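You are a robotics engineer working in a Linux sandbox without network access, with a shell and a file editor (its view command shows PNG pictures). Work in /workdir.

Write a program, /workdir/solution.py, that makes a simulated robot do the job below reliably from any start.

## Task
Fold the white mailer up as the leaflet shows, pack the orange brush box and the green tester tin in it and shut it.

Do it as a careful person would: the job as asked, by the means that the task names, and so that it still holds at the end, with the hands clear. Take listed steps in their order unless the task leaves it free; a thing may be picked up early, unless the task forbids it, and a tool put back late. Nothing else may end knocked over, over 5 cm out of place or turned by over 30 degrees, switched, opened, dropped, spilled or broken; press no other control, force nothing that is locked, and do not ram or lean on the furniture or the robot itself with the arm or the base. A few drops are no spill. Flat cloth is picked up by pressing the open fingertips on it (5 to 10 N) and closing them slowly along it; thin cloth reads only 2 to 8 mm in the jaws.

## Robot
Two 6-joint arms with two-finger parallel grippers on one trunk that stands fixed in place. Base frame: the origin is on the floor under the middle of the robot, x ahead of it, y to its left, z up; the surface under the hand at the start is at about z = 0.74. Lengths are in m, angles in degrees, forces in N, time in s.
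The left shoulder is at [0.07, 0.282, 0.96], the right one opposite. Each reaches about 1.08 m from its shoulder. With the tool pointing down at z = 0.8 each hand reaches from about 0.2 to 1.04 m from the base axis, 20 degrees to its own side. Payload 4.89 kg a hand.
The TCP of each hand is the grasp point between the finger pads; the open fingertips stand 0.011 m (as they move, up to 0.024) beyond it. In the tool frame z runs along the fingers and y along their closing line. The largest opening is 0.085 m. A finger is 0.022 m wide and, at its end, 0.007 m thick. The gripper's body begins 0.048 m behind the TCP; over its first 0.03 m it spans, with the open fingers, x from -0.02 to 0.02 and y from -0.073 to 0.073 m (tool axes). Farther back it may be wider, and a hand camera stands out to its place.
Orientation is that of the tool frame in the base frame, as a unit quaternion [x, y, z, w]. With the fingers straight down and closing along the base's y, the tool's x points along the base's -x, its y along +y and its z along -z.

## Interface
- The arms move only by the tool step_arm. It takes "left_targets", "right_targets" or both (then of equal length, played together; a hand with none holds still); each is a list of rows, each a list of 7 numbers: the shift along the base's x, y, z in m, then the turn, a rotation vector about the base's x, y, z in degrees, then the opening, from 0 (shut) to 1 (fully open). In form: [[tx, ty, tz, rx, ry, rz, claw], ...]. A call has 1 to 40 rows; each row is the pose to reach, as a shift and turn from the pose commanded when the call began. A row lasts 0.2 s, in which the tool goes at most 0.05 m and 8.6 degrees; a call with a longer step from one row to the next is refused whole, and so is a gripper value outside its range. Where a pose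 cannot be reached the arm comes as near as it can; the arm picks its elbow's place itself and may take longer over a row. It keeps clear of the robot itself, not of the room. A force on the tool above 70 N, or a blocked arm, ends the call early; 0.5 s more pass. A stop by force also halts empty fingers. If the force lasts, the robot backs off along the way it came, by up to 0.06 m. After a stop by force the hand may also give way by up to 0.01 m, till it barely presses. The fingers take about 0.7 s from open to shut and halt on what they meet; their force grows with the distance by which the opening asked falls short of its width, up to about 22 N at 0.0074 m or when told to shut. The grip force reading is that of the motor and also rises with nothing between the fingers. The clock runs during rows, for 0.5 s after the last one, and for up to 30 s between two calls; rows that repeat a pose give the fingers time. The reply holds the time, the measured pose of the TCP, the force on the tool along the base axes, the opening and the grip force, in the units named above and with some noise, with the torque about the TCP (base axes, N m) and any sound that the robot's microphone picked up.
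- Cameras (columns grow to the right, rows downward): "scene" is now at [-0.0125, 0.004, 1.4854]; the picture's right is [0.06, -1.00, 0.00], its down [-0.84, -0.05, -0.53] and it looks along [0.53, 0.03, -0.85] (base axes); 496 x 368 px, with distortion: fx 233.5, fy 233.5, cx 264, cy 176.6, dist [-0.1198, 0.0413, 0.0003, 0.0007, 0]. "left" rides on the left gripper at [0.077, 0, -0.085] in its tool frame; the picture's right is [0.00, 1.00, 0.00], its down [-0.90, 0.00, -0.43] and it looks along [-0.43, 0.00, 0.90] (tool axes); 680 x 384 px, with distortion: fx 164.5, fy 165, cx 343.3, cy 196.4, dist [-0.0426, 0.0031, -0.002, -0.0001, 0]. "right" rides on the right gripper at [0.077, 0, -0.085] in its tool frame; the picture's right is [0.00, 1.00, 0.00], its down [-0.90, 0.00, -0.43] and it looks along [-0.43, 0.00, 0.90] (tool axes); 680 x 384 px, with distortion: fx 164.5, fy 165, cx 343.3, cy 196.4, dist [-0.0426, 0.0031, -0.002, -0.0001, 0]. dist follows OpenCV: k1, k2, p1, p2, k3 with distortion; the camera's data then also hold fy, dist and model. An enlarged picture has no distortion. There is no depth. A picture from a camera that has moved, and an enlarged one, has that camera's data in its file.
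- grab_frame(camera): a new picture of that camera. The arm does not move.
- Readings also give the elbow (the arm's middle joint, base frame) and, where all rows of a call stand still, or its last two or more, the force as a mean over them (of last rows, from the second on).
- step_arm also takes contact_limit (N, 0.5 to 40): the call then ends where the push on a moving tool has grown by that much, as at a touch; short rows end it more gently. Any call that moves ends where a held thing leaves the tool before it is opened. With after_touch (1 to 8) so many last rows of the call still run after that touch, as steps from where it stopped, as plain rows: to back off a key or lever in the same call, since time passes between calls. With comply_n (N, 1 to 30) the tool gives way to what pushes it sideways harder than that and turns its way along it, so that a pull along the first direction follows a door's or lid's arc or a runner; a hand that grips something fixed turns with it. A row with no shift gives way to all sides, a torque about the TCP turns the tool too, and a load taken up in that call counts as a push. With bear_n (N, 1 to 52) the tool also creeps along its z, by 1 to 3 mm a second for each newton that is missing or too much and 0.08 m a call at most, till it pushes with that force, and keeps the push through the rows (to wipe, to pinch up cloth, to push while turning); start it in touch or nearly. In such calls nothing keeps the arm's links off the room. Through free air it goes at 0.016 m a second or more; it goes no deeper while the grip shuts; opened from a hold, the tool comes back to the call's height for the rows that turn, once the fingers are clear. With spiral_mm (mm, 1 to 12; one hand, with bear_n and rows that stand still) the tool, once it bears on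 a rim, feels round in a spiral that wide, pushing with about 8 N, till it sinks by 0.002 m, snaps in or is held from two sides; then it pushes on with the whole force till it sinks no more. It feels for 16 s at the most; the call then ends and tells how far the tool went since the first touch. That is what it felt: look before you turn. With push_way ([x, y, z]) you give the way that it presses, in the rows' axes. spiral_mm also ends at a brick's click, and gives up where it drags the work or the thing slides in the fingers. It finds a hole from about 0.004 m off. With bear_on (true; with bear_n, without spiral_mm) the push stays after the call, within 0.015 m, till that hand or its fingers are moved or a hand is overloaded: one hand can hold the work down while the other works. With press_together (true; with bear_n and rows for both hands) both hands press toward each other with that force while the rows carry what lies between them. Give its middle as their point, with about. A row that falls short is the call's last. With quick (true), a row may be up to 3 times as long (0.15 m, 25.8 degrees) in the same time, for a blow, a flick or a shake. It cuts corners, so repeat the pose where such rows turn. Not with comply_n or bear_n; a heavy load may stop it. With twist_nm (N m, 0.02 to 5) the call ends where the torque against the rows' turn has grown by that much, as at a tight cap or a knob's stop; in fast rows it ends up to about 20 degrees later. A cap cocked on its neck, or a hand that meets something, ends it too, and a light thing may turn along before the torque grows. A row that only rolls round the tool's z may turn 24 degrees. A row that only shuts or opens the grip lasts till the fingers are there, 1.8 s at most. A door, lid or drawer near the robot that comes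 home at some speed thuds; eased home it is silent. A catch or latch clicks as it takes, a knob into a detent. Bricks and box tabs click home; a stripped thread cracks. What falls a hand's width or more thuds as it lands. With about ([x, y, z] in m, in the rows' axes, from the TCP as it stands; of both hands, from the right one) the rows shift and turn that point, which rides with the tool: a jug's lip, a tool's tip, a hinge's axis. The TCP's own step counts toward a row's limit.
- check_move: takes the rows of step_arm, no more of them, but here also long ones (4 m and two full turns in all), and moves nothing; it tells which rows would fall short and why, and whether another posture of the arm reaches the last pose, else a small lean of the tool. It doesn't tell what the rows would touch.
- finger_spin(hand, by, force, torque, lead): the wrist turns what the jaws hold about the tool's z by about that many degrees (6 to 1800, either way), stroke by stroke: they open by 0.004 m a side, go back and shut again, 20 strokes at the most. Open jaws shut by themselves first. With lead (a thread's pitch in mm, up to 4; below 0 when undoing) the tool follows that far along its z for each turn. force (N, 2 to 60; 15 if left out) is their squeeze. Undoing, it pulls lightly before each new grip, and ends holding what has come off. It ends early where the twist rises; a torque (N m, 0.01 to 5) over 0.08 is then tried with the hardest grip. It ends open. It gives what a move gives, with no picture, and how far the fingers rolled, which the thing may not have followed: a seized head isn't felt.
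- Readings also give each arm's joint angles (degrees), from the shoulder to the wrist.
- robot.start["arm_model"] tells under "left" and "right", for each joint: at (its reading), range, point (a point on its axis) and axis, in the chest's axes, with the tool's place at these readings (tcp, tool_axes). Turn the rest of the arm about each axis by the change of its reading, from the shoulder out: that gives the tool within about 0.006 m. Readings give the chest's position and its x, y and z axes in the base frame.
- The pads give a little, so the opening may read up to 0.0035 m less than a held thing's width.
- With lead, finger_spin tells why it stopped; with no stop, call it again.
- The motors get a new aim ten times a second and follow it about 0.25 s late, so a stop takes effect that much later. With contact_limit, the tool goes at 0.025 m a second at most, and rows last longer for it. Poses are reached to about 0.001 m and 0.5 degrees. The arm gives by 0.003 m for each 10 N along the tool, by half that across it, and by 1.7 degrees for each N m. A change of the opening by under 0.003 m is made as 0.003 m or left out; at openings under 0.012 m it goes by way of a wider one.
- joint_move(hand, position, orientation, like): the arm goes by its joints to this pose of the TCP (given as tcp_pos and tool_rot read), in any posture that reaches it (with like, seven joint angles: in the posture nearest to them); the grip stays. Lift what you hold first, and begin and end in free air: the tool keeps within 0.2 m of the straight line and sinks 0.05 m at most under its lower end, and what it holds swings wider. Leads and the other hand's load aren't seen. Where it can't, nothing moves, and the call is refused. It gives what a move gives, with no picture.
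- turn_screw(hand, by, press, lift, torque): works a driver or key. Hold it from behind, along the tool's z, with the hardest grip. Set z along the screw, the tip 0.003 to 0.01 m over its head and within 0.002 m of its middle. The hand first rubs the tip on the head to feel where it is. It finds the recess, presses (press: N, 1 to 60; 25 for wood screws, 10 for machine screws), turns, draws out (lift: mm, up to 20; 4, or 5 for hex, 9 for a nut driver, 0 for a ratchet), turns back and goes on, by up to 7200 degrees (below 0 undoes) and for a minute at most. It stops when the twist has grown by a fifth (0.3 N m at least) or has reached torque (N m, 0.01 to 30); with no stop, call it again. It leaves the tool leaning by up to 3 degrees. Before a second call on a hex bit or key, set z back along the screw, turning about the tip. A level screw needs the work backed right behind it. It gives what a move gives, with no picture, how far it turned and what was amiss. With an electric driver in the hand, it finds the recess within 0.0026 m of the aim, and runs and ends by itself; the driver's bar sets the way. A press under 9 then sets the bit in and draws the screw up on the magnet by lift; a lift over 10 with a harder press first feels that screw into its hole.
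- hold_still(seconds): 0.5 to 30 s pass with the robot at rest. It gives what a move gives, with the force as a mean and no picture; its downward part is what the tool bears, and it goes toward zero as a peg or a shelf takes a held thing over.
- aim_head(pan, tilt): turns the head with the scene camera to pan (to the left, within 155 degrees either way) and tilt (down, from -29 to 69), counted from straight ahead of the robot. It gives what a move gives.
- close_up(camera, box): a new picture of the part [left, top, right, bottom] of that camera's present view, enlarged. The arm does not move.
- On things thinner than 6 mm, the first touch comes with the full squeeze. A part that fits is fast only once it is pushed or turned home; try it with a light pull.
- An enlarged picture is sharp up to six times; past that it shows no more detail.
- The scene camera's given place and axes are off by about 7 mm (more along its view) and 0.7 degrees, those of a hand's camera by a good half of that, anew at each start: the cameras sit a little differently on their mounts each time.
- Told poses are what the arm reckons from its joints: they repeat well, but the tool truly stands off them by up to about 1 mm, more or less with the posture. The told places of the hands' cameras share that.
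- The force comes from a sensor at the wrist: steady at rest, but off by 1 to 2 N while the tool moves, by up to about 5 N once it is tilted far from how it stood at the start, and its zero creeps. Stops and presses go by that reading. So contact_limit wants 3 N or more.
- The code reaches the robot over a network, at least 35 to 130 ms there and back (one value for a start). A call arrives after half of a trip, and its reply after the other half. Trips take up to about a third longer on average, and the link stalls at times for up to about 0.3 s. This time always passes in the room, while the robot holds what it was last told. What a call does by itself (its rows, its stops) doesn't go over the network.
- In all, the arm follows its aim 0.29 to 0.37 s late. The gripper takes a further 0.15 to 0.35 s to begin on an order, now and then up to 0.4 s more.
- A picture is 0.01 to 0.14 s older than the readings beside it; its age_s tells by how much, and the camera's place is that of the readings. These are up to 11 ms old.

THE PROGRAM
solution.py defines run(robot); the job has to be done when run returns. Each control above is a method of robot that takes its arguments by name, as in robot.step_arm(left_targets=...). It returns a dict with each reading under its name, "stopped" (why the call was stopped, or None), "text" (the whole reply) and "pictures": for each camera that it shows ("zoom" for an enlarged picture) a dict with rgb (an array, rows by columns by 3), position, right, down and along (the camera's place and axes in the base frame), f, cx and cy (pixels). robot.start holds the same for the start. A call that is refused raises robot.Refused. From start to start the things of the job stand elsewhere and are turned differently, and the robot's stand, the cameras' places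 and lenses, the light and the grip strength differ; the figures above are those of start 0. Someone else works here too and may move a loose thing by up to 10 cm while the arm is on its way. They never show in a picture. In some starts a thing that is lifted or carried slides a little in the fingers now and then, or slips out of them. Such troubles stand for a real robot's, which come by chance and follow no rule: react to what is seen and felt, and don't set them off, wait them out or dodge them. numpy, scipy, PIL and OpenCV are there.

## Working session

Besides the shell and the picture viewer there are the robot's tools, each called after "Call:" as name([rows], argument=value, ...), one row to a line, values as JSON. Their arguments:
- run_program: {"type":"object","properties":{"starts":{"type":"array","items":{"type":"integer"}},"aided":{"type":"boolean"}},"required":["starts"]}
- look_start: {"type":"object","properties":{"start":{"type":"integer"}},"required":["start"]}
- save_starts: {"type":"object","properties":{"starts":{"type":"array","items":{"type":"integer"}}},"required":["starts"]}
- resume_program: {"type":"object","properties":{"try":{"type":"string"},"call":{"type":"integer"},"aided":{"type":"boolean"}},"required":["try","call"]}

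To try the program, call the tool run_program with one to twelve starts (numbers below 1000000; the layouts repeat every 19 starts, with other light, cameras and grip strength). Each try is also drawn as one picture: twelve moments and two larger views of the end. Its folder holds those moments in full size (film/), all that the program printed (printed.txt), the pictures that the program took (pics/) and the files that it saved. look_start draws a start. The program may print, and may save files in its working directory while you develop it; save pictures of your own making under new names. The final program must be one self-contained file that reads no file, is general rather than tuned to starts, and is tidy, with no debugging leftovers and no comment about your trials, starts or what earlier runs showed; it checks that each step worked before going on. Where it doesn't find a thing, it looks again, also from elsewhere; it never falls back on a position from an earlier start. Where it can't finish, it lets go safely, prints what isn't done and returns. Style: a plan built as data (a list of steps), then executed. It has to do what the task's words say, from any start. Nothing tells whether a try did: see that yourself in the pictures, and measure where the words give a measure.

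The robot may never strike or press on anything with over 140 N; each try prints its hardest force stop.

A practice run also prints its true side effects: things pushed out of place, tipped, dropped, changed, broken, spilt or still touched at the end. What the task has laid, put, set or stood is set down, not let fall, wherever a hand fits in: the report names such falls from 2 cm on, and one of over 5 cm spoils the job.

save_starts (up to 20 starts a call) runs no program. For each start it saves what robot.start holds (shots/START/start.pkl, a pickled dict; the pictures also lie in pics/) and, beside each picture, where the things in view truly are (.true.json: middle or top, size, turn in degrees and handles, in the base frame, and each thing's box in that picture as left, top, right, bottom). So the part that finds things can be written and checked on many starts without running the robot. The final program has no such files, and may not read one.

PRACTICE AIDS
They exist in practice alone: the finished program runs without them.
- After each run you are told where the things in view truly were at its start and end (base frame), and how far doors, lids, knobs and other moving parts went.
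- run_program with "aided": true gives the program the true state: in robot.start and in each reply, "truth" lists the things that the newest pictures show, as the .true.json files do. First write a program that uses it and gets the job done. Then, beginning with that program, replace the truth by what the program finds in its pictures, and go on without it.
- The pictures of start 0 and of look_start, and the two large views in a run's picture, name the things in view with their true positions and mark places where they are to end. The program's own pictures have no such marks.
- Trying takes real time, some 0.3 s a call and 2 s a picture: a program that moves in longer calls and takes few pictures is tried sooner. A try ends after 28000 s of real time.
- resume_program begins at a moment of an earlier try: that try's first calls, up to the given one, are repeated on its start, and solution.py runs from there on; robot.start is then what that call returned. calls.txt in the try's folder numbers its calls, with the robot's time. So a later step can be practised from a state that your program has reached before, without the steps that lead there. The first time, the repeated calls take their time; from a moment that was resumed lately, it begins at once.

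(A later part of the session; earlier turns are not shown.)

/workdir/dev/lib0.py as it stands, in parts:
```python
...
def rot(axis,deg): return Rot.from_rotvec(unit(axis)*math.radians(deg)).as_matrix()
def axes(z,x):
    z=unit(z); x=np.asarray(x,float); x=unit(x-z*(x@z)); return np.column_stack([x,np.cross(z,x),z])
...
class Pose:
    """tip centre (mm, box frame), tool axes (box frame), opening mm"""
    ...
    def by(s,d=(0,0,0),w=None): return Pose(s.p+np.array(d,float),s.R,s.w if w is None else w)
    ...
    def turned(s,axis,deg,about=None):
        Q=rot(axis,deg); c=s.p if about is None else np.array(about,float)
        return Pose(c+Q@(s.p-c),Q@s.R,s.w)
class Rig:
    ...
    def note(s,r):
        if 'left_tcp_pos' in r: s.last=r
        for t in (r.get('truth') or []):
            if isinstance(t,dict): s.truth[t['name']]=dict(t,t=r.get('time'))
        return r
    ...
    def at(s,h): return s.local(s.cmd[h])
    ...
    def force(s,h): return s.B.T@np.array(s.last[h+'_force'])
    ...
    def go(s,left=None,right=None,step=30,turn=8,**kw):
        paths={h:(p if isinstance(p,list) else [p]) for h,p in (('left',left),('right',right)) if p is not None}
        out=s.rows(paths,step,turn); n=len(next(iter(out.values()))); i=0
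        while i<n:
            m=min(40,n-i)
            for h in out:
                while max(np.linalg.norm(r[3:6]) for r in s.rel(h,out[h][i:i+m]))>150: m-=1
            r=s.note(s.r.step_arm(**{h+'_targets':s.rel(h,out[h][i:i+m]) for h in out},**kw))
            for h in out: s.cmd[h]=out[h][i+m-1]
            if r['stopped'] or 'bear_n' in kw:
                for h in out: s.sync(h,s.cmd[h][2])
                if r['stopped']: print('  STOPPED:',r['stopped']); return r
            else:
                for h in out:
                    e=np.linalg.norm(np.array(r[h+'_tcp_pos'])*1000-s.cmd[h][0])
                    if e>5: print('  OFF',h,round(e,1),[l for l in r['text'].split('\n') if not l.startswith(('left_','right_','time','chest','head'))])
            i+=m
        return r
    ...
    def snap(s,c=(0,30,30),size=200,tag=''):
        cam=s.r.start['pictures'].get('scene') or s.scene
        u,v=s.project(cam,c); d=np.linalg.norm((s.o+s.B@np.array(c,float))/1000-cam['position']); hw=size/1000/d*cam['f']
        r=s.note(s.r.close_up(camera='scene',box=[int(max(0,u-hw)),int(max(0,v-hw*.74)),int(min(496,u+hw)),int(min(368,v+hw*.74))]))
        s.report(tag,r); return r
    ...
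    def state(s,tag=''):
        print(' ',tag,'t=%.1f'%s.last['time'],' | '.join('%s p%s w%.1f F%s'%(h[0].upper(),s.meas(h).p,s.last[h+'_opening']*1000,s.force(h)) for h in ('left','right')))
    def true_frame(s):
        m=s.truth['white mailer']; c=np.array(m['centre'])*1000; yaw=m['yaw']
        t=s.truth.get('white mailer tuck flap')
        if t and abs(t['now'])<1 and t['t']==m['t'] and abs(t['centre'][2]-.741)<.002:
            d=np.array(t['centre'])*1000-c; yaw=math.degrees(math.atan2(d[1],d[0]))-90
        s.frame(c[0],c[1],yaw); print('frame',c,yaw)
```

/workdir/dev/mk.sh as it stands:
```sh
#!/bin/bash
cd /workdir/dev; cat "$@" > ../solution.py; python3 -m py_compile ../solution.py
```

View /workdir/pics/blank.png

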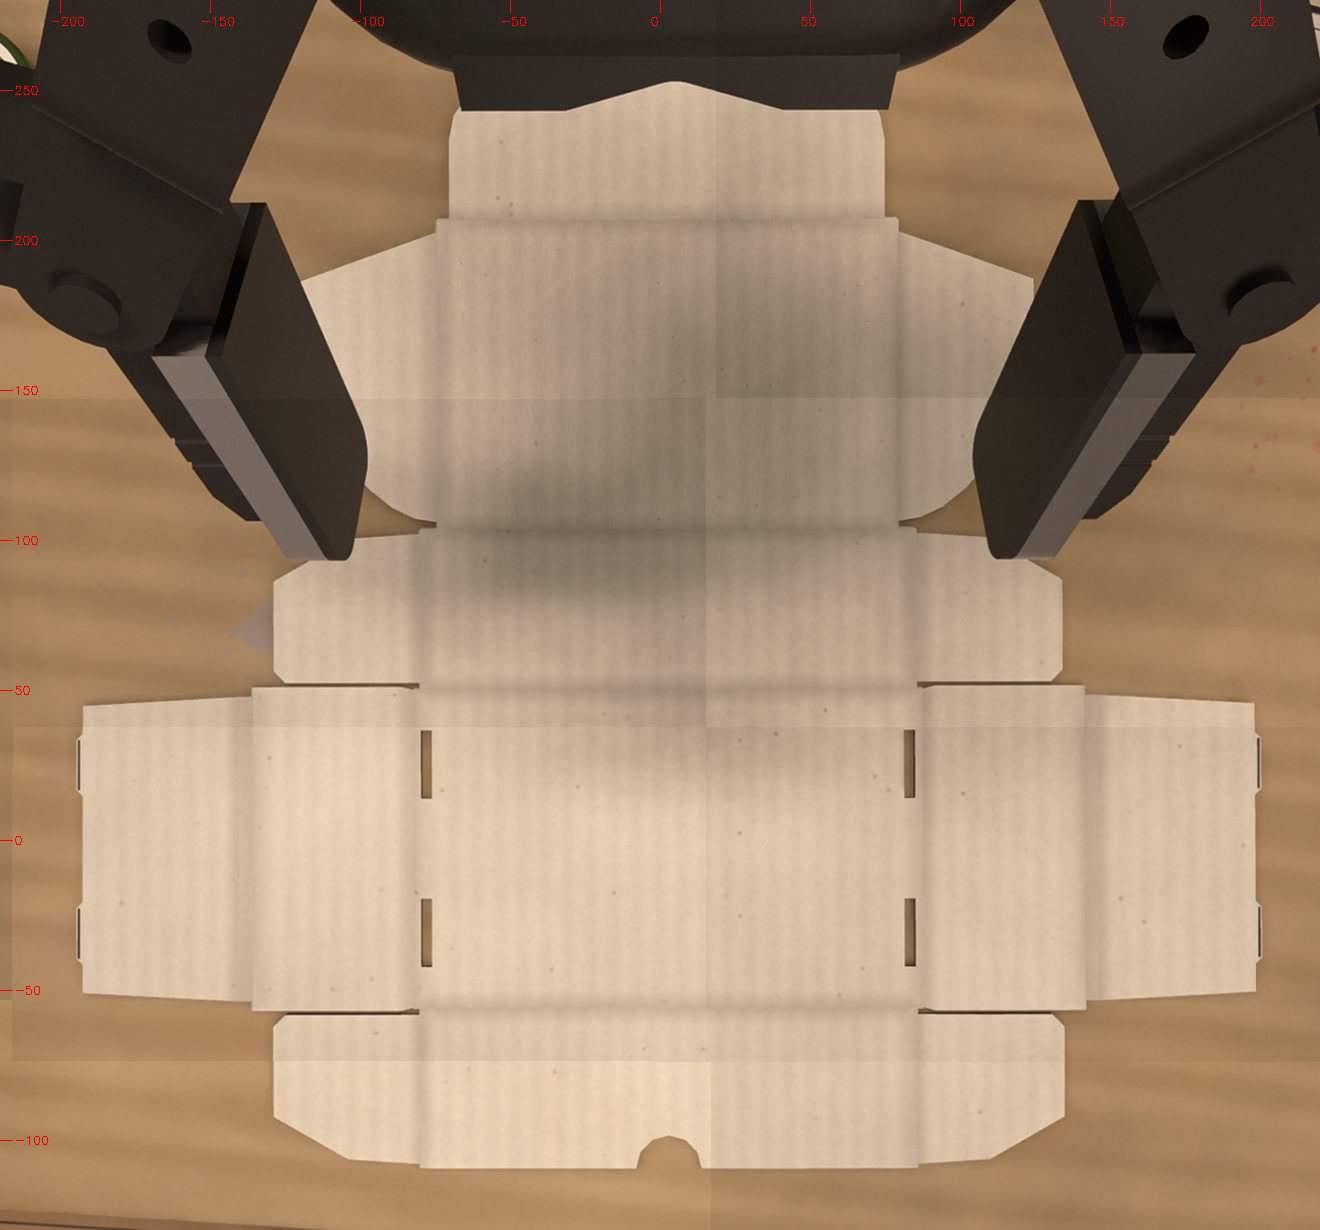

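```bash
cd /workdir/dev; cat > e2.py <<'EOF'
def run(robot):
    g=Rig(robot); g.true_frame()
    RL=axes([0.6,-0.1,-1],[-1,0,0])
    D=axes([0,0,-1],[0,-1,0]); D=rot([0,1,0],0)@D
    H=Pose([-60,25,6],RL,0)
    g.go(left=[g.at('left').by(w=0),H.by([0,0,80]),H.by([0,0,5])],right=[g.at('right').by(w=0),Pose([55,-125,80],D),Pose([55,-125,8],D)])
    g.go(left=H.by([0,0,-8]),step=1,contact_limit=4); g.state('Ltouch')
    g.go(left=g.at('left').by([0,0,-2])); g.state('Lpress')
    g.go(right=Pose([55,-125,-5],D),step=1,contact_limit=3); g.state('Rtouch')
    z0=g.at('right').p[2]
    g.go(right=Pose([55,-125,z0+0.5],D))
    g.go(right=Pose([55,-110,z0+0.5],D),step=0.5,contact_limit=3); g.state('edge')
    P=g.at('right'); print(P.p)
    g.snap((0,-50,0),150,'edge')
    L=53.2
    for a in (5,10,20,30,45):
        t=math.radians(a)
        g.go(right=P.by([0,L*(1-math.cos(t))+0.5+a/45,L*math.sin(t)]),step=2); g.state('a%d'%a)
        g.snap((0,-50,0),150,'a%d'%a)
    for v in (-85,-75,-66.5):
        g.go(right=Pose([55,v,35],D),step=3); g.state('v%d'%v)
        g.snap((0,-50,0),150,'v%d'%v)
    g.go(right=Pose([55,-125,35],D),step=5); g.state('back')
    g.snap((0,-50,0),150,'released')
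    g.note(robot.hold_still(seconds=5))
    g.snap((0,-50,0),150,'released+5')
EOF
./mk.sh lib0.py e2.py; cat > mont.py <<'EOF'
import sys,glob,os
from PIL import Image,ImageDraw
run=sys.argv[1]
if run=='last': run=sorted(glob.glob('/workdir/runs/*'))[-1]
else: run=glob.glob('/workdir/runs/'+run+'*')[0]
fs=[f for f in sorted(glob.glob(run+'/pics/*.png')) if not os.path.basename(f).startswith('000')]
sel=sys.argv[2] if len(sys.argv)>2 else ':'
cols=int(sys.argv[3]) if len(sys.argv)>3 else 3
W=int(sys.argv[4]) if len(sys.argv)>4 else 496
if ':' in sel: fs=eval('fs[%s]'%sel)
else: fs=[fs[int(i)] for i in sel.split(',')]
ims=[Image.open(f).convert('RGB') for f in fs]
ims=[im.resize((W,int(im.height*W/im.width)),Image.LANCZOS) for im in ims]
rows=[ims[i:i+cols] for i in range(0,len(ims),cols)]
M=Image.new('RGB',(W*min(cols,len(ims)),sum(max(i.height for i in r) for r in rows))); y=0;k=0
for r in rows:
    for j,im in enumerate(r):
        ImageDraw.Draw(im).text((3,3),os.path.basename(fs[k])[:-4],fill=(255,255,0)); k+=1
        M.paste(im,(j*W,y))
    y+=max(i.height for i in r)
M.save('/workdir/pics/m.png'); print(run,len(fs),M.size)
EOF
```

```text
(no output)
```

Call:
run_program(starts=[1], aided=true)

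```text
start 1: the program ran to its end; ended at 40 s after 27 calls; force stops 0; side effects: mailer is still touched; picture: runs/004_start1/film.png
truly, at the start (base frame, m): white mailer middle [0.422, 0.033, 0.741], turned -86.0 degrees; orange brush box middle [0.543, -0.263, 0.748], turned -52.0 degrees; white mailer inside top [0.426, 0.033, 0.742], turned -86.0 degrees; green tester tin middle [0.65, 0.277, 0.748], turned -140.0 degrees; grey outer cup middle [0.575, -0.385, 0.772], turned -90.0 degrees; mailer leaflet middle [0.825, -0.032, 0.873], turned -102.0 degrees; light switch rocker middle [0.986, 0.5, 1.193], turned to 7.0 degrees (shut -7.0, open 7.0); white cup liner middle [0.485, -0.38, 0.769], turned -90.0 degrees; white mailer right lid wing middle [0.59, -0.054, 0.741], turned to 0.0 degrees (shut 90.0, open 0.0); black cup collar middle [0.625, -0.48, 0.748], turned 90.0 degrees; white mailer right back ear middle [0.508, -0.069, 0.741], turned to 0.0 degrees (shut 90.0, open 0.0); white mailer right inner wall middle [0.433, -0.138, 0.741], turned to 0.0 degrees (shut 90.0, open 0.0); white mailer right wall top middle [0.431, -0.109, 0.741], turned to 0.0 degrees (shut 90.0, open 0.0); white mailer tuck flap middle [0.658, 0.048, 0.741], turned to -0.0 degrees (shut 90.0, open 0.0); spray gun leaflet middle [0.794, -0.59, 0.873], turned -90.0 degrees; white mailer right outer wall middle [0.429, -0.08, 0.741], turned to -0.0 degrees (shut 90.0, open 0.0)
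truly, at the end (base frame, m): white mailer middle [0.429, 0.032, 0.741], turned -84.0 degrees; orange brush box middle [0.543, -0.263, 0.748], turned -52.0 degrees; white mailer inside top [0.433, 0.033, 0.742], turned -84.0 degrees; green tester tin middle [0.65, 0.277, 0.748], turned -140.0 degrees; white mailer left outer wall middle [0.416, 0.145, 0.741], turned to 0.0 degrees (shut 90.0, open 0.0); white mailer left back ear middle [0.495, 0.147, 0.741], turned to 0.0 degrees (shut 90.0, open 0.0); white mailer left wall top middle [0.413, 0.174, 0.741], turned to -0.0 degrees (shut 90.0, open 0.0); white mailer front wall middle [0.349, 0.024, 0.741], turned to 0.0 degrees (shut 90.0, open 0.0); white mailer back wall middle [0.509, 0.041, 0.741], turned to 0.0 degrees (shut 90.0, open 0.0); white mailer right front ear middle [0.362, -0.082, 0.741], turned to 0.0 degrees (shut 90.0, open 0.0); white mailer left inner wall middle [0.41, 0.203, 0.741], turned to -0.0 degrees (shut 90.0, open 0.0); white mailer left front ear middle [0.339, 0.13, 0.741], turned to 0.0 degrees (shut 90.0, open 0.0); white mailer left lid wing middle [0.579, 0.147, 0.741], turned to 0.0 degrees (shut 90.0, open 0.0); white mailer lid middle [0.588, 0.05, 0.741], turned to -0.0 degrees (shut 90.0, open 0.0); white mailer right outer wall middle [0.441, -0.08, 0.741], turned to 0.0 degrees (shut 90.0, open 0.0); white mailer right wall top middle [0.445, -0.109, 0.741], turned to -0.0 degrees (shut 90.0, open 0.0)
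truly, parts that move: light switch rocker turns from -7 (shut) to 7 (open) degrees: 7 at the start, 7 to 7 on the way, 7 at the end; white mailer right lid wing turns from 90 (shut) to 0 (open) degrees: 0 at the start, 0 to 0 on the way, 0 at the end; white mailer right back ear turns from 90 (shut) to 0 (open) degrees: 0 at the start, 0 to 0 on the way, 0 at the end; white mailer right inner wall turns from 90 (shut) to 0 (open) degrees: 0 at the start, 0 to 0 on the way, -0 at the end; white mailer right wall top turns from 90 (shut) to 0 (open) degrees: 0 at the start, 0 to 0 on the way, -0 at the end; white mailer tuck flap turns from 90 (shut) to 0 (open) degrees: -0 at the start, -0 to -0 on the way, -0 at the end; white mailer right outer wall turns from 90 (shut) to 0 (open) degrees: -0 at the start, -0 to -0 on the way, 0 at the end; white mailer left outer wall turns from 90 (shut) to 0 (open) degrees: -0 at the start, -0 to -0 on the way, 0 at the end
frame [422.  33. 741.] -86.3632111188031
  STOPPED: stopped in row 7 (left hand): the force on the tool changed by as much as was asked; the commanded pose now lies on the row's line, as far along as the tool got
  Ltouch t=6.6 L p[-59.6  25.4   7.5] w0.0 F[-2.9  0.5  2.3] | R p[  55.3 -125.5    8. ] w0.0 F[0.4 0.5 0.4]
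  Lpress t=7.5 L p[-59.6  25.4   7.1] w0.0 F[-2.8 -0.2  5.9] | R p[  55.3 -125.6    8. ] w0.0 F[0.  0.7 0.3]
  STOPPED: stopped in row 11 (right hand): the force on the tool changed by as much as was asked; the commanded pose now lies on the row's line, as far along as the tool got
  Rtouch t=10.3 L p[-59.6  25.4   7.4] w0.0 F[-2.3  0.5  2.6] | R p[  55.  -125.7   -0.6] w0.0 F[-0.2  0.4  0.1]
  STOPPED: stopped in row 30 (right hand): the force on the tool changed by as much as was asked; the commanded pose now lies on the row's line, as far along as the tool got
  edge t=18.2 L p[-59.8  25.4   7.6] w0.0 F[-2.1  0.8  1.9] | R p[  55.  -109.8   -0.4] w0.0 F[ 0.2 -0.3  0.2]
[  55.  -109.8   -0.4]
[edge] BOX [1.4 6.9 1. ] yaw -84 tilt 0
  a5 t=19.6 L p[-59.8  25.4   7.6] w0.0 F[-2.3  0.6  1.5] | R p[  55.6 -109.     4.6] w0.0 F[ 0.1  0.2 -0.5]
[a5] BOX [1.4 6.9 1. ] yaw -84 tilt 0
  a10 t=21.0 L p[-59.8  25.4   7.6] w0.0 F[-2.1  0.5  1.7] | R p[  55.4 -108.9    8.9] w0.0 F[ 0.5  0.2 -0.5]
[a10] BOX [1.4 6.9 1. ] yaw -84 tilt 0
  a20 t=22.7 L p[-59.8  25.4   7.6] w0.0 F[-2.6  0.7  1.7] | R p[  55.6 -105.8   18.2] w0.0 F[-0.2  0.  -0.4]
[a20] BOX [1.4 6.9 1. ] yaw -84 tilt 0
  a30 t=24.5 L p[-59.8  25.4   7.6] w0.0 F[-2.2  0.2  1.6] | R p[  54.7 -101.6   26.9] w0.0 F[ 0.   0.3 -0.6]
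[a30] BOX [1.4 6.9 1. ] yaw -84 tilt 0
  a45 t=26.9 L p[-59.8  25.4   7.6] w0.0 F[-2.2  0.4  1.7] | R p[ 54.6 -93.2  38.2] w0.0 F[ 0.1 -0.1 -0.5]
[a45] BOX [1.4 6.9 1. ] yaw -84 tilt 0
  v-85 t=28.2 L p[-59.8  25.4   7.6] w0.0 F[-2.1  0.8  1.6] | R p[ 54.6 -85.3  35.2] w0.0 F[ 0.3  0.4 -0.2]
[v-85] BOX [1.4 6.9 1. ] yaw -84 tilt 0
  v-75 t=29.8 L p[-59.8  25.4   7.6] w0.0 F[-2.1 -0.1  1.8] | R p[ 55.5 -75.2  35.2] w0.0 F[ 0.1 -0.   0.2]
[v-75] BOX [1.4 6.9 1. ] yaw -84 tilt 0
  v-66 t=31.2 L p[-59.8  25.4   7.6] w0.0 F[-2.1  0.2  1.9] | R p[ 55.2 -66.8  35.1] w0.0 F[ 0.   0.  -0.1]
[v-66] BOX [1.4 6.9 1. ] yaw -84 tilt 0
  back t=34.3 L p[-59.8  25.4   7.6] w0.0 F[-2.3  0.8  1.5] | R p[  54.9 -125.3   35.2] w0.0 F[ 0.9  0.8 -0.3]
[released] BOX [1.4 6.9 1. ] yaw -84 tilt 0
[released+5] BOX [1.4 6.9 1. ] yaw -84 tilt 0
```

```bash
cd /workdir; cat $(ls -d runs/* | tail -1)/printed.txt; python3 dev/mont.py last : 4 400
```

```text
frame [422.  33. 741.] -86.3632111188031
  STOPPED: stopped in row 7 (left hand): the force on the tool changed by as much as was asked; the commanded pose now lies on the row's line, as far along as the tool got
  Ltouch t=6.6 L p[-59.6  25.4   7.5] w0.0 F[-2.9  0.5  2.3] | R p[  55.3 -125.5    8. ] w0.0 F[0.4 0.5 0.4]
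  Lpress t=7.5 L p[-59.6  25.4   7.1] w0.0 F[-2.8 -0.2  5.9] | R p[  55.3 -125.6    8. ] w0.0 F[0.  0.7 0.3]
  STOPPED: stopped in row 11 (right hand): the force on the tool changed by as much as was asked; the commanded pose now lies on the row's line, as far along as the tool got
  Rtouch t=10.3 L p[-59.6  25.4   7.4] w0.0 F[-2.3  0.5  2.6] | R p[  55.  -125.7   -0.6] w0.0 F[-0.2  0.4  0.1]
  STOPPED: stopped in row 30 (right hand): the force on the tool changed by as much as was asked; the commanded pose now lies on the row's line, as far along as the tool got
  edge t=18.2 L p[-59.8  25.4   7.6] w0.0 F[-2.1  0.8  1.9] | R p[  55.  -109.8   -0.4] w0.0 F[ 0.2 -0.3  0.2]
[  55.  -109.8   -0.4]
[edge] BOX [1.4 6.9 1. ] yaw -84 tilt 0
  a5 t=19.6 L p[-59.8  25.4   7.6] w0.0 F[-2.3  0.6  1.5] | R p[  55.6 -109.     4.6] w0.0 F[ 0.1  0.2 -0.5]
[a5] BOX [1.4 6.9 1. ] yaw -84 tilt 0
  a10 t=21.0 L p[-59.8  25.4   7.6] w0.0 F[-2.1  0.5  1.7] | R p[  55.4 -108.9    8.9] w0.0 F[ 0.5  0.2 -0.5]
[a10] BOX [1.4 6.9 1. ] yaw -84 tilt 0
  a20 t=22.7 L p[-59.8  25.4   7.6] w0.0 F[-2.6  0.7  1.7] | R p[  55.6 -105.8   18.2] w0.0 F[-0.2  0.  -0.4]
[a20] BOX [1.4 6.9 1. ] yaw -84 tilt 0
  a30 t=24.5 L p[-59.8  25.4   7.6] w0.0 F[-2.2  0.2  1.6] | R p[  54.7 -101.6   26.9] w0.0 F[ 0.   0.3 -0.6]
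[a30] BOX [1.4 6.9 1. ] yaw -84 tilt 0
  a45 t=26.9 L p[-59.8  25.4   7.6] w0.0 F[-2.2  0.4  1.7] | R p[ 54.6 -93.2  38.2] w0.0 F[ 0.1 -0.1 -0.5]
[a45] BOX [1.4 6.9 1. ] yaw -84 tilt 0
  v-85 t=28.2 L p[-59.8  25.4   7.6] w0.0 F[-2.1  0.8  1.6] | R p[ 54.6 -85.3  35.2] w0.0 F[ 0.3  0.4 -0.2]
[v-85] BOX [1.4 6.9 1. ] yaw -84 tilt 0
  v-75 t=29.8 L p[-59.8  25.4   7.6] w0.0 F[-2.1 -0.1  1.8] | R p[ 55.5 -75.2  35.2] w0.0 F[ 0.1 -0.   0.2]
[v-75] BOX [1.4 6.9 1. ] yaw -84 tilt 0
  v-66 t=31.2 L p[-59.8  25.4   7.6] w0.0 F[-2.1  0.2  1.9] | R p[ 55.2 -66.8  35.1] w0.0 F[ 0.   0.  -0.1]
[v-66] BOX [1.4 6.9 1. ] yaw -84 tilt 0
  back t=34.3 L p[-59.8  25.4   7.6] w0.0 F[-2.3  0.8  1.5] | R p[  54.9 -125.3   35.2] w0.0 F[ 0.9  0.8 -0.3]
[released] BOX [1.4 6.9 1. ] yaw -84 tilt 0
[released+5] BOX [1.4 6.9 1. ] yaw -84 tilt 0
/workdir/runs/004_start1 11 (1600, 891)
```

View /workdir/pics/m.png

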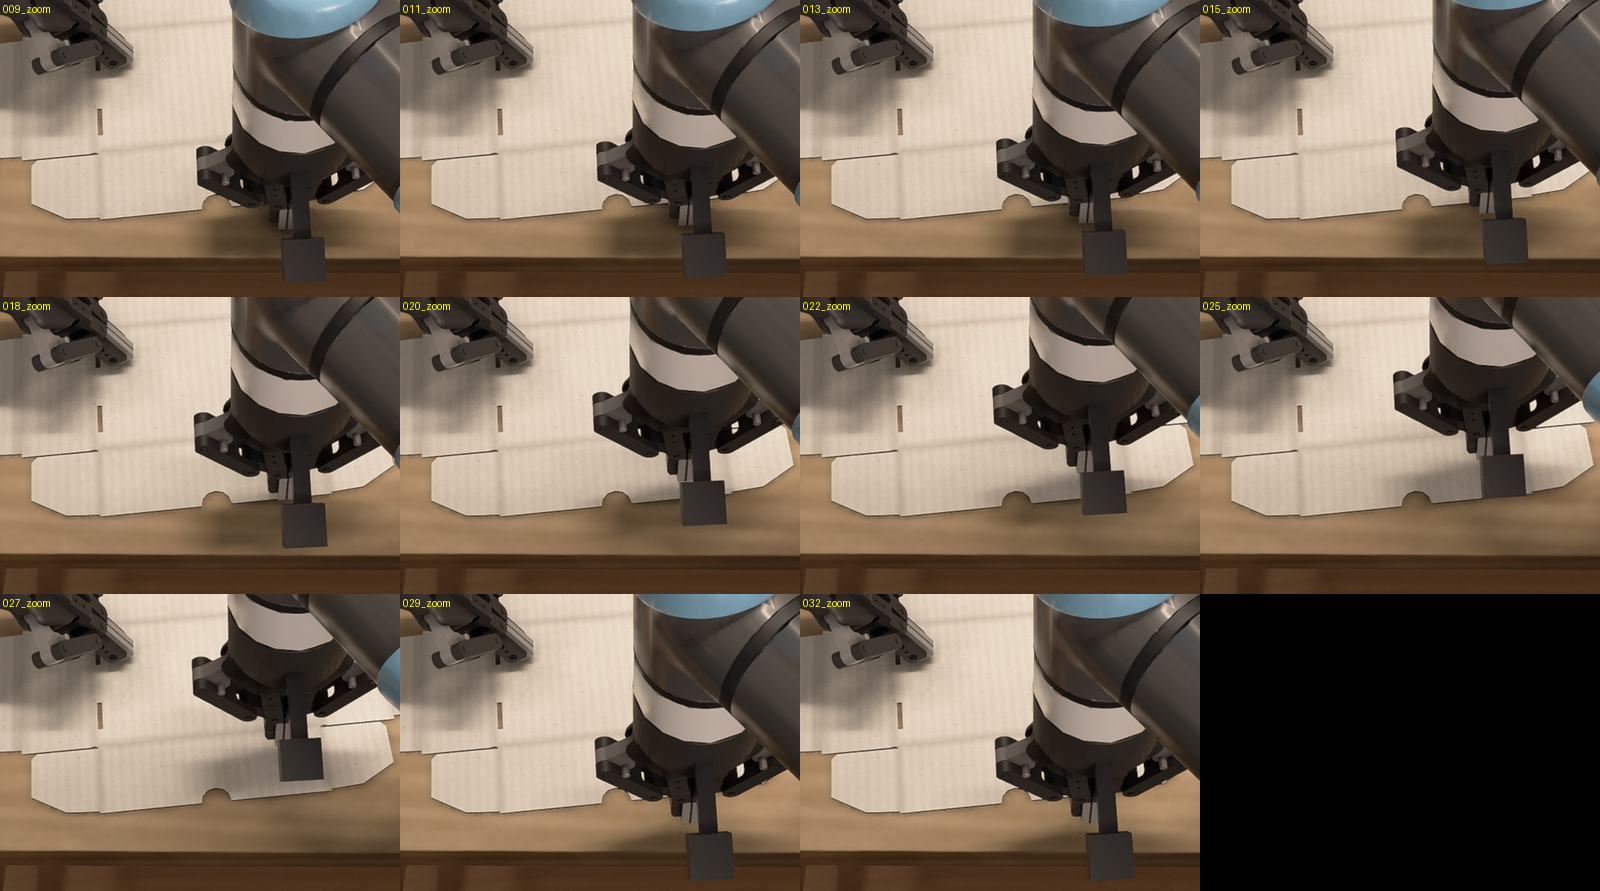

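```bash
cd /workdir/dev; sed -i "s/if r\['stopped'\]: print('  STOPPED:',r\['stopped'\]); return r/if r['stopped']:\n                    if 'as much as was asked' not in r['stopped']: print('  STOPPED:',r['stopped'])\n                    return r/" lib0.py
cat > e2.py <<'EOF'
def run(robot):
    g=Rig(robot); g.true_frame()
    RL=axes([0.5,0,-1],[-1,0,0])
    D=axes([0,0,-1],[0,-1,0])
    H=Pose([-40,0,6],RL,70)
    U=45
    g.go(left=[g.at('left').by(w=70),H.by([0,0,80]),H.by([0,0,5])],right=[g.at('right').by(w=0),Pose([U,-125,80],D),Pose([U,-125,5],D)])
    g.go(left=H.by([0,0,-8]),step=1,contact_limit=4); g.state('Ltouch')
    r=g.go(left=[g.at('left')]*8,bear_n=20,bear_on=True,push_way=[0,0,-1]); g.state('Lpress'); print(r['text'].split('\n')[-1])
    g.go(right=Pose([U,-125,-5],D),step=1,contact_limit=3); g.state('Rtouch')
    z0=g.at('right').p[2]
    g.go(right=Pose([U,-125,z0+0.5],D))
    g.go(right=Pose([U,-114,z0+0.5],D),step=0.5,contact_limit=3); g.state('edge')
    P=g.at('right'); print(P.p)
    g.snap((0,-50,0),150,'edge')
    L=53.2
    for a in (5,10,20,30,45):
        t=math.radians(a)
        g.go(right=P.by([0,L*(1-math.cos(t))+0.8+a/30,L*math.sin(t)]),step=2); g.state('a%d'%a)
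        g.snap((0,-50,0),150,'a%d'%a)
    for v in (-85,-75,-66.5):
        g.go(right=Pose([U,v,35],D),step=3); g.state('v%d'%v)
        g.snap((0,-50,0),150,'v%d'%v)
    g.go(right=Pose([U,-125,35],D),step=5); g.state('back')
    g.snap((0,-50,0),150,'released')
    g.note(robot.hold_still(seconds=5))
    g.snap((0,-50,0),150,'released+5')
EOF
./mk.sh lib0.py e2.py
```

```text
(no output)
```

Call:
run_program(starts=[1], aided=true)

```text
start 1: the program ran to its end; ended at 38 s after 27 calls; force stops 0; side effects: mailer is still touched; picture: runs/005_start1/film.png
truly, at the start (base frame, m): white mailer middle [0.422, 0.033, 0.741], turned -86.0 degrees; orange brush box middle [0.543, -0.263, 0.748], turned -52.0 degrees; white mailer inside top [0.426, 0.033, 0.742], turned -86.0 degrees; green tester tin middle [0.65, 0.277, 0.748], turned -140.0 degrees; grey outer cup middle [0.575, -0.385, 0.772], turned -90.0 degrees; mailer leaflet middle [0.825, -0.032, 0.873], turned -102.0 degrees; light switch rocker middle [0.986, 0.5, 1.193], turned to 7.0 degrees (shut -7.0, open 7.0); white cup liner middle [0.485, -0.38, 0.769], turned -90.0 degrees; white mailer right lid wing middle [0.59, -0.054, 0.741], turned to 0.0 degrees (shut 90.0, open 0.0); black cup collar middle [0.625, -0.48, 0.748], turned 90.0 degrees; white mailer right back ear middle [0.508, -0.069, 0.741], turned to 0.0 degrees (shut 90.0, open 0.0); white mailer right inner wall middle [0.433, -0.138, 0.741], turned to 0.0 degrees (shut 90.0, open 0.0); white mailer right wall top middle [0.431, -0.109, 0.741], turned to 0.0 degrees (shut 90.0, open 0.0); white mailer tuck flap middle [0.658, 0.048, 0.741], turned to -0.0 degrees (shut 90.0, open 0.0); spray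 gun leaflet middle [0.794, -0.59, 0.873], turned -90.0 degrees; white mailer right outer wall middle [0.429, -0.08, 0.741], turned to -0.0 degrees (shut 90.0, open 0.0)
truly, at the end (base frame, m): white mailer middle [0.422, 0.033, 0.741], turned -86.0 degrees; orange brush box middle [0.543, -0.263, 0.748], turned -52.0 degrees; white mailer inside top [0.426, 0.033, 0.742], turned -86.0 degrees; green tester tin middle [0.65, 0.277, 0.748], turned -140.0 degrees; white mailer left outer wall middle [0.415, 0.146, 0.741], turned to 0.0 degrees (shut 90.0, open 0.0); white mailer front wall middle [0.342, 0.028, 0.741], turned to 0.0 degrees (shut 90.0, open 0.0); white mailer back wall middle [0.503, 0.038, 0.741], turned to 0.0 degrees (shut 90.0, open 0.0); white mailer left wall top middle [0.413, 0.175, 0.741], turned to -0.0 degrees (shut 90.0, open 0.0); white mailer right front ear middle [0.35, -0.079, 0.741], turned to 0.0 degrees (shut 90.0, open 0.0); white mailer left back ear middle [0.494, 0.144, 0.741], turned to 0.0 degrees (shut 90.0, open 0.0); white mailer left front ear middle [0.337, 0.134, 0.741], turned to 0.0 degrees (shut 90.0, open 0.0); white mailer left inner wall middle [0.411, 0.204, 0.741], turned to -0.0 degrees (shut 90.0, open 0.0); white mailer right outer wall middle [0.43, -0.08, 0.741], turned to 0.0 degrees (shut 90.0, open 0.0); white mailer lid middle [0.582, 0.043, 0.741], turned to -0.0 degrees (shut 90.0, open 0.0); white mailer right wall top middle [0.431, -0.109, 0.741], turned to -0.0 degrees (shut 90.0, open 0.0); white mailer left lid wing middle [0.577, 0.14, 0.741], turned to 0.0 degrees (shut 90.0, open 0.0)
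truly, parts that move: light switch rocker turns from -7 (shut) to 7 (open) degrees: 7 at the start, 7 to 7 on the way, 7 at the end; white mailer right lid wing turns from 90 (shut) to 0 (open) degrees: 0 at the start, 0 to 0 on the way, 0 at the end; white mailer right back ear turns from 90 (shut) to 0 (open) degrees: 0 at the start, 0 to 0 on the way, 0 at the end; white mailer right inner wall turns from 90 (shut) to 0 (open) degrees: 0 at the start, 0 to 0 on the way, -0 at the end; white mailer right wall top turns from 90 (shut) to 0 (open) degrees: 0 at the start, 0 to 0 on the way, -0 at the end; white mailer tuck flap turns from 90 (shut) to 0 (open) degrees: -0 at the start, -0 to -0 on the way, -0 at the end; white mailer right outer wall turns from 90 (shut) to 0 (open) degrees: -0 at the start, -0 to -0 on the way, 0 at the end; white mailer front wall turns from 90 (shut) to 0 (open) degrees: 0 at the start, 0 to 0 on the way, 0 at the end
frame [422.  33. 741.] -86.3632111188031
  Ltouch t=7.0 L p[-40.4   0.2   6.7] w70.6 F[-2.3  0.4  1.8] | R p[  45.1 -125.5    4.8] w0.0 F[0.  0.4 0.4]
  Lpress t=9.3 L p[-40.8   0.5   6.1] w72.2 F[-2.1 -1.2 19.5] | R p[  45.2 -125.6    4.9] w0.0 F[-0.2  0.6  0.3]
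head pan, tilt: [0.5, 54.5]
  Rtouch t=11.5 L p[-40.7   0.6   6.1] w72.2 F[-2.  -1.  19.2] | R p[  45.1 -126.    -0.3] w0.0 F[0.5 0.4 0.1]
  edge t=15.7 L p[-40.7   0.6   6.1] w72.2 F[-1.9 -1.1 19.3] | R p[  44.6 -118.8   -0.4] w0.0 F[0.6 0.2 0.1]
[  44.6 -118.8   -0.4]
[edge] BOX [0. 0. 1.] yaw -86 tilt 0
  a5 t=17.2 L p[-40.7   0.6   6.1] w72.2 F[-2.  -1.3 19.5] | R p[  44.7 -117.3    4.4] w0.0 F[0.1 0.1 0. ]
[a5] BOX [0. 0. 1.] yaw -86 tilt 0
  a10 t=18.5 L p[-40.7   0.6   6.1] w72.2 F[-2.2 -0.9 19.3] | R p[  44.8 -116.8    9.3] w0.0 F[ 0.3  0.8 -0.8]
[a10] BOX [0. 0. 1.] yaw -86 tilt 0
  a20 t=20.3 L p[-40.7   0.6   6.1] w72.2 F[-1.9 -1.1 19.1] | R p[  44.7 -114.9   18.5] w0.0 F[ 0.3 -0.  -0.4]
[a20] BOX [0. 0. 1.] yaw -86 tilt 0
  a30 t=22.1 L p[-40.7   0.6   6.1] w72.2 F[-2.  -1.  19.4] | R p[  44.5 -109.4   26.6] w0.0 F[ 0.2 -0.1 -0.1]
[a30] BOX [0. 0. 1.] yaw -86 tilt 0
  a45 t=24.4 L p[-40.7   0.6   6.1] w72.2 F[-1.8 -1.1 19.3] | R p[  45.1 -101.    37.1] w0.0 F[ 0.1  0.2 -0.5]
[a45] BOX [0. 0. 1.] yaw -86 tilt 0
  v-85 t=26.4 L p[-40.7   0.6   6.1] w72.2 F[-1.8 -1.2 19.6] | R p[ 45.3 -84.8  35.3] w0.0 F[-0.  -0.2  0. ]
[v-85] BOX [0. 0. 1.] yaw -86 tilt 0
  v-75 t=28.0 L p[-40.7   0.6   6.1] w72.2 F[-2.  -1.3 19.3] | R p[ 44.8 -75.2  35.7] w0.0 F[0.5 0.3 0.2]
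[v-75] BOX [0. 0. 1.] yaw -86 tilt 0
  v-66 t=29.4 L p[-40.7   0.6   6.1] w72.2 F[-1.8 -1.1 19.3] | R p[ 45.3 -66.4  35.3] w0.0 F[0.1 0.1 0. ]
[v-66] BOX [0. 0. 1.] yaw -86 tilt 0
  back t=32.5 L p[-40.7   0.7   6.1] w72.2 F[-2.2 -0.6 18.5] | R p[  45.4 -125.1   35.3] w0.0 F[ 0.5  0.7 -0.2]
[released] BOX [0. 0. 1.] yaw -86 tilt 0
[released+5] BOX [0. 0. 1.] yaw -86 tilt 0
```

```bash
cd /workdir; python3 dev/mont.py last : 4 400
```

```text
/workdir/runs/005_start1 11 (1600, 891)
```

View /workdir/pics/m.png

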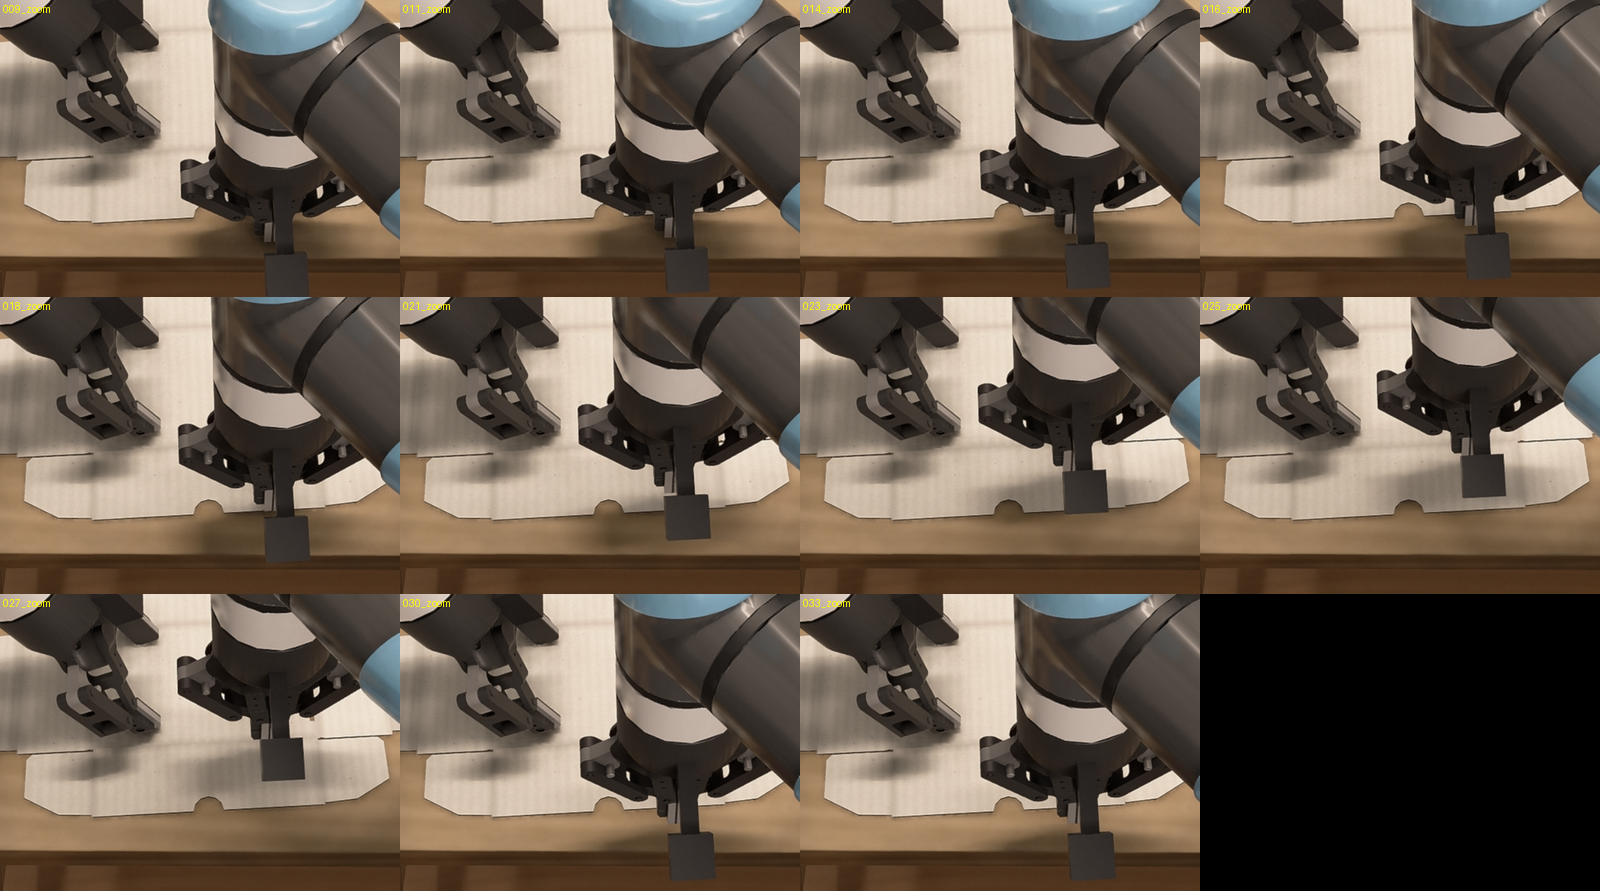

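```bash
cd /workdir/dev; python3 - <<'EOF'
s=open('e2.py').read()
s=s.replace("""    P=g.at('right'); print(P.p)
""","""    for i in range(5):
        g.go(right=[g.at('right').by([0,0.7,0])]*3); g.state('pre')
        if g.force('right')[1]<-5: break
    P=g.at('right'); print(P.p)
""").replace("+0.8+a/30","+a/45").replace("(5,10,20,30,45)","(2,5,10,20,30,45)").replace("; print(r['text'].split('\\n')[-1])","")
open('e2.py','w').write(s)
EOF
./mk.sh lib0.py e2.py
```

```text
(no output)
```

Call:
run_program(starts=[1], aided=true)

```text
start 1: the program ran to its end; ended at 45 s after 34 calls; force stops 0; side effects: mailer is still touched; picture: runs/006_start1/film.png
truly, at the start (base frame, m): white mailer middle [0.422, 0.033, 0.741], turned -86.0 degrees; orange brush box middle [0.543, -0.263, 0.748], turned -52.0 degrees; white mailer inside top [0.426, 0.033, 0.742], turned -86.0 degrees; green tester tin middle [0.65, 0.277, 0.748], turned -140.0 degrees; grey outer cup middle [0.575, -0.385, 0.772], turned -90.0 degrees; mailer leaflet middle [0.825, -0.032, 0.873], turned -102.0 degrees; light switch rocker middle [0.986, 0.5, 1.193], turned to 7.0 degrees (shut -7.0, open 7.0); white cup liner middle [0.485, -0.38, 0.769], turned -90.0 degrees; white mailer right lid wing middle [0.59, -0.054, 0.741], turned to 0.0 degrees (shut 90.0, open 0.0); black cup collar middle [0.625, -0.48, 0.748], turned 90.0 degrees; white mailer right back ear middle [0.508, -0.069, 0.741], turned to 0.0 degrees (shut 90.0, open 0.0); white mailer right inner wall middle [0.433, -0.138, 0.741], turned to 0.0 degrees (shut 90.0, open 0.0); white mailer right wall top middle [0.431, -0.109, 0.741], turned to 0.0 degrees (shut 90.0, open 0.0); white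 mailer tuck flap middle [0.658, 0.048, 0.741], turned to -0.0 degrees (shut 90.0, open 0.0); spray gun leaflet middle [0.794, -0.59, 0.873], turned -90.0 degrees; white mailer right outer wall middle [0.429, -0.08, 0.741], turned to -0.0 degrees (shut 90.0, open 0.0)
truly, at the end (base frame, m): white mailer middle [0.424, 0.033, 0.741], turned -86.0 degrees; orange brush box middle [0.543, -0.263, 0.748], turned -52.0 degrees; white mailer inside top [0.428, 0.033, 0.742], turned -86.0 degrees; green tester tin middle [0.65, 0.277, 0.748], turned -140.0 degrees; white mailer left outer wall middle [0.415, 0.146, 0.741], turned to 0.0 degrees (shut 90.0, open 0.0); white mailer front wall middle [0.344, 0.027, 0.741], turned to 0.0 degrees (shut 90.0, open 0.0); white mailer back wall middle [0.504, 0.039, 0.741], turned to 0.0 degrees (shut 90.0, open 0.0); white mailer left wall top middle [0.413, 0.175, 0.741], turned to -0.0 degrees (shut 90.0, open 0.0); white mailer right front ear middle [0.353, -0.079, 0.741], turned to 0.0 degrees (shut 90.0, open 0.0); white mailer left front ear middle [0.337, 0.134, 0.741], turned to 0.0 degrees (shut 90.0, open 0.0); white mailer left back ear middle [0.495, 0.145, 0.741], turned to 0.0 degrees (shut 90.0, open 0.0); white mailer left inner wall middle [0.411, 0.204, 0.741], turned to -0.0 degrees (shut 90.0, open 0.0); white mailer right outer wall middle [0.432, -0.08, 0.741], turned to 0.0 degrees (shut 90.0, open 0.0); white mailer lid middle [0.583, 0.045, 0.741], turned to -0.0 degrees (shut 90.0, open 0.0); white mailer left lid wing middle [0.578, 0.142, 0.741], turned to 0.0 degrees (shut 90.0, open 0.0); white mailer right wall top middle [0.434, -0.109, 0.741], turned to -0.0 degrees (shut 90.0, open 0.0)
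truly, parts that move: light switch rocker turns from -7 (shut) to 7 (open) degrees: 7 at the start, 7 to 7 on the way, 7 at the end; white mailer right lid wing turns from 90 (shut) to 0 (open) degrees: 0 at the start, 0 to 0 on the way, 0 at the end; white mailer right back ear turns from 90 (shut) to 0 (open) degrees: 0 at the start, 0 to 0 on the way, 0 at the end; white mailer right inner wall turns from 90 (shut) to 0 (open) degrees: 0 at the start, 0 to 0 on the way, -0 at the end; white mailer right wall top turns from 90 (shut) to 0 (open) degrees: 0 at the start, 0 to 0 on the way, -0 at the end; white mailer tuck flap turns from 90 (shut) to 0 (open) degrees: -0 at the start, -0 to -0 on the way, -0 at the end; white mailer right outer wall turns from 90 (shut) to 0 (open) degrees: -0 at the start, -0 to -0 on the way, 0 at the end; white mailer front wall turns from 90 (shut) to 0 (open) degrees: 0 at the start, 0 to 9.5 on the way, 0 at the end
0.5   6.1] w72.2 F[-2.1 -1.2 19.5] | R p[  45.2 -125.6    4.9] w0.0 F[-0.2  0.6  0.3]
  Rtouch t=11.5 L p[-40.7   0.6   6.1] w72.2 F[-2.  -1.  19.2] | R p[  45.1 -126.    -0.3] w0.0 F[0.5 0.4 0.1]
  edge t=15.7 L p[-40.7   0.6   6.1] w72.2 F[-1.9 -1.1 19.3] | R p[  44.6 -118.8   -0.4] w0.0 F[0.6 0.2 0.1]
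  pre t=17.1 L p[-40.7   0.6   6.1] w72.2 F[-2.2 -1.1 19.2] | R p[  44.4 -118.2   -0.5] w0.0 F[ 0.1 -0.6  0.1]
  pre t=18.4 L p[-40.7   0.6   6.1] w72.2 F[-1.9 -1.  19.3] | R p[  44.5 -118.2   -0.4] w0.0 F[-0.1 -2.5  0. ]
  pre t=19.6 L p[-40.7   0.7   6.1] w72.2 F[-1.8 -0.9 19.4] | R p[  44.5 -118.1   -0.4] w0.0 F[-0.1 -2.5  0.2]
  pre t=20.9 L p[-40.8   0.8   6. ] w72.2 F[-1.9  0.5 19.9] | R p[  44.9 -117.4   -0.2] w0.0 F[ 0.2 -4.2  0.5]
  pre t=22.2 L p[-40.8   0.8   6. ] w72.2 F[-2.  -0.1 20.3] | R p[  45.1 -117.1   -0.2] w0.0 F[-0.  -4.9  0.4]
[  44.6 -115.3   -0.4]
[edge] BOX [0.1 1.  1. ] yaw -86 tilt 0
  a2 t=23.2 L p[-40.7   0.9   6. ] w72.2 F[-1.9 -0.3 19.8] | R p[  45.2 -117.     1.4] w0.0 F[ 0.4 -4.8 -0.8]
[a2] BOX [0.1 1.  1. ] yaw -86 tilt 0; front wall 2
  a5 t=24.4 L p[-40.7   1.    6. ] w72.2 F[-2.1  0.4 20.1] | R p[  45.4 -116.8    4.2] w0.0 F[ 0.3 -5.  -0.7]
[a5] BOX [0.1 1.  1. ] yaw -86 tilt 0; front wall 5
  a10 t=25.7 L p[-40.7   1.    6. ] w72.2 F[-1.6  0.7 20. ] | R p[  45.6 -115.8    8.5] w0.0 F[-0.1 -4.6 -1.3]
[a10] BOX [0.1 2.  1. ] yaw -86 tilt 0; front wall 10
  a20 t=27.5 L p[-40.7   1.1   6. ] w72.2 F[-1.9 -0.5 20.7] | R p[  45.1 -111.7   18.3] w0.0 F[0.3 0.5 0. ]
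[a20] BOX [0.1 2.  1. ] yaw -86 tilt 0
  a30 t=29.3 L p[-40.4   1.1   6.2] w72.2 F[-2.  -0.3 20.7] | R p[  45.1 -107.6   26.3] w0.0 F[0.3 0.3 0.1]
[a30] BOX [0.1 2.  1. ] yaw -86 tilt 0
  a45 t=31.6 L p[-40.4   1.1   6.2] w72.2 F[-2.1  0.1 20.1] | R p[ 45.4 -98.8  37.5] w0.0 F[ 0.3  0.4 -0.3]
[a45] BOX [0.1 2.  1. ] yaw -86 tilt 0
  v-85 t=33.4 L p[-40.3   1.1   6.2] w72.2 F[-2.1 -0.4 20.5] | R p[ 45.6 -84.9  35.8] w0.0 F[ 0.4  0.3 -0.3]
[v-85] BOX [0.1 2.  1. ] yaw -86 tilt 0
  v-75 t=35.0 L p[-40.3   1.1   6.2] w72.2 F[-2.2 -0.4 20.8] | R p[ 45.2 -75.3  35. ] w0.0 F[0.4 0.2 0.2]
[v-75] BOX [0.1 2.  1. ] yaw -86 tilt 0
  v-66 t=36.4 L p[-40.3   1.    6.2] w72.2 F[-1.6 -0.1 20.7] | R p[ 45.5 -66.9  35.6] w0.0 F[ 0.2 -0.4 -0.2]
[v-66] BOX [0.1 2.  1. ] yaw -86 tilt 0
  back t=39.5 L p[-40.3   1.    6.2] w72.2 F[-2.3  0.4 19.7] | R p[  46.2 -125.1   36. ] w0.0 F[ 0.3  0.7 -0.5]
[released] BOX [0.1 2.  1. ] yaw -86 tilt 0
[released+5] BOX [0.1 2.  1. ] yaw -86 tilt 0
```

```bash
cd /workdir/dev; cat > e3.py <<'EOF'
def run(robot):
    g=Rig(robot); g.true_frame()
    RL=axes([0.6,0,-1],[-1,0,0])
    D=axes([0,0,-1],[0,-1,0])
    H=Pose([-30,0,6],RL,70)
    U=45
    g.go(left=[g.at('left').by(w=70),H.by([0,0,80]),H.by([0,0,5])],right=[g.at('right').by(w=0),Pose([U,-125,80],D),Pose([U,-125,5],D)])
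    g.go(left=H.by([0,0,-8]),step=1,contact_limit=4)
    r=g.go(left=[g.at('left')]*8,bear_n=30,bear_on=True,push_way=[0,0,-1])
    for A,k in ((20,1),(35,0.8),(50,0.6),(70,0.5)):
        g.go(right=Pose([U,-125,4],D))
        g.go(right=Pose([U,-125,-5],D),step=1,contact_limit=3)
        z0=g.at('right').p[2]
        g.go(right=Pose([U,-125,z0],D))
        g.go(right=Pose([U,-105,z0],D),step=0.7,contact_limit=3); g.state('edge')
        E=g.at('right')
        P=E.by([0,3.5,0])
        g.go(right=P); g.state('pre')
        c=P.p+[0,11,0]; hinge=np.array([U,E.p[1]+11+53.5,0.8])
        path=[]
        for a in np.arange(5,A+1,5):
            Q=rot([1,0,0],-a); cc=hinge+Q@(c-hinge)
            path.append(P.turned([1,0,0],-a*k,c).by(cc-c))
        g.go(right=path); g.state('up%d'%A)
        g.snap((0,-50,0),150,'up')
        g.go(right=g.at('right').by([0,-20,20]))
        g.snap((0,-50,0),150,'released')
        g.go(right=Pose([U,-135,60],D))
EOF
./mk.sh lib0.py e3.py
```

```text
(no output)
```

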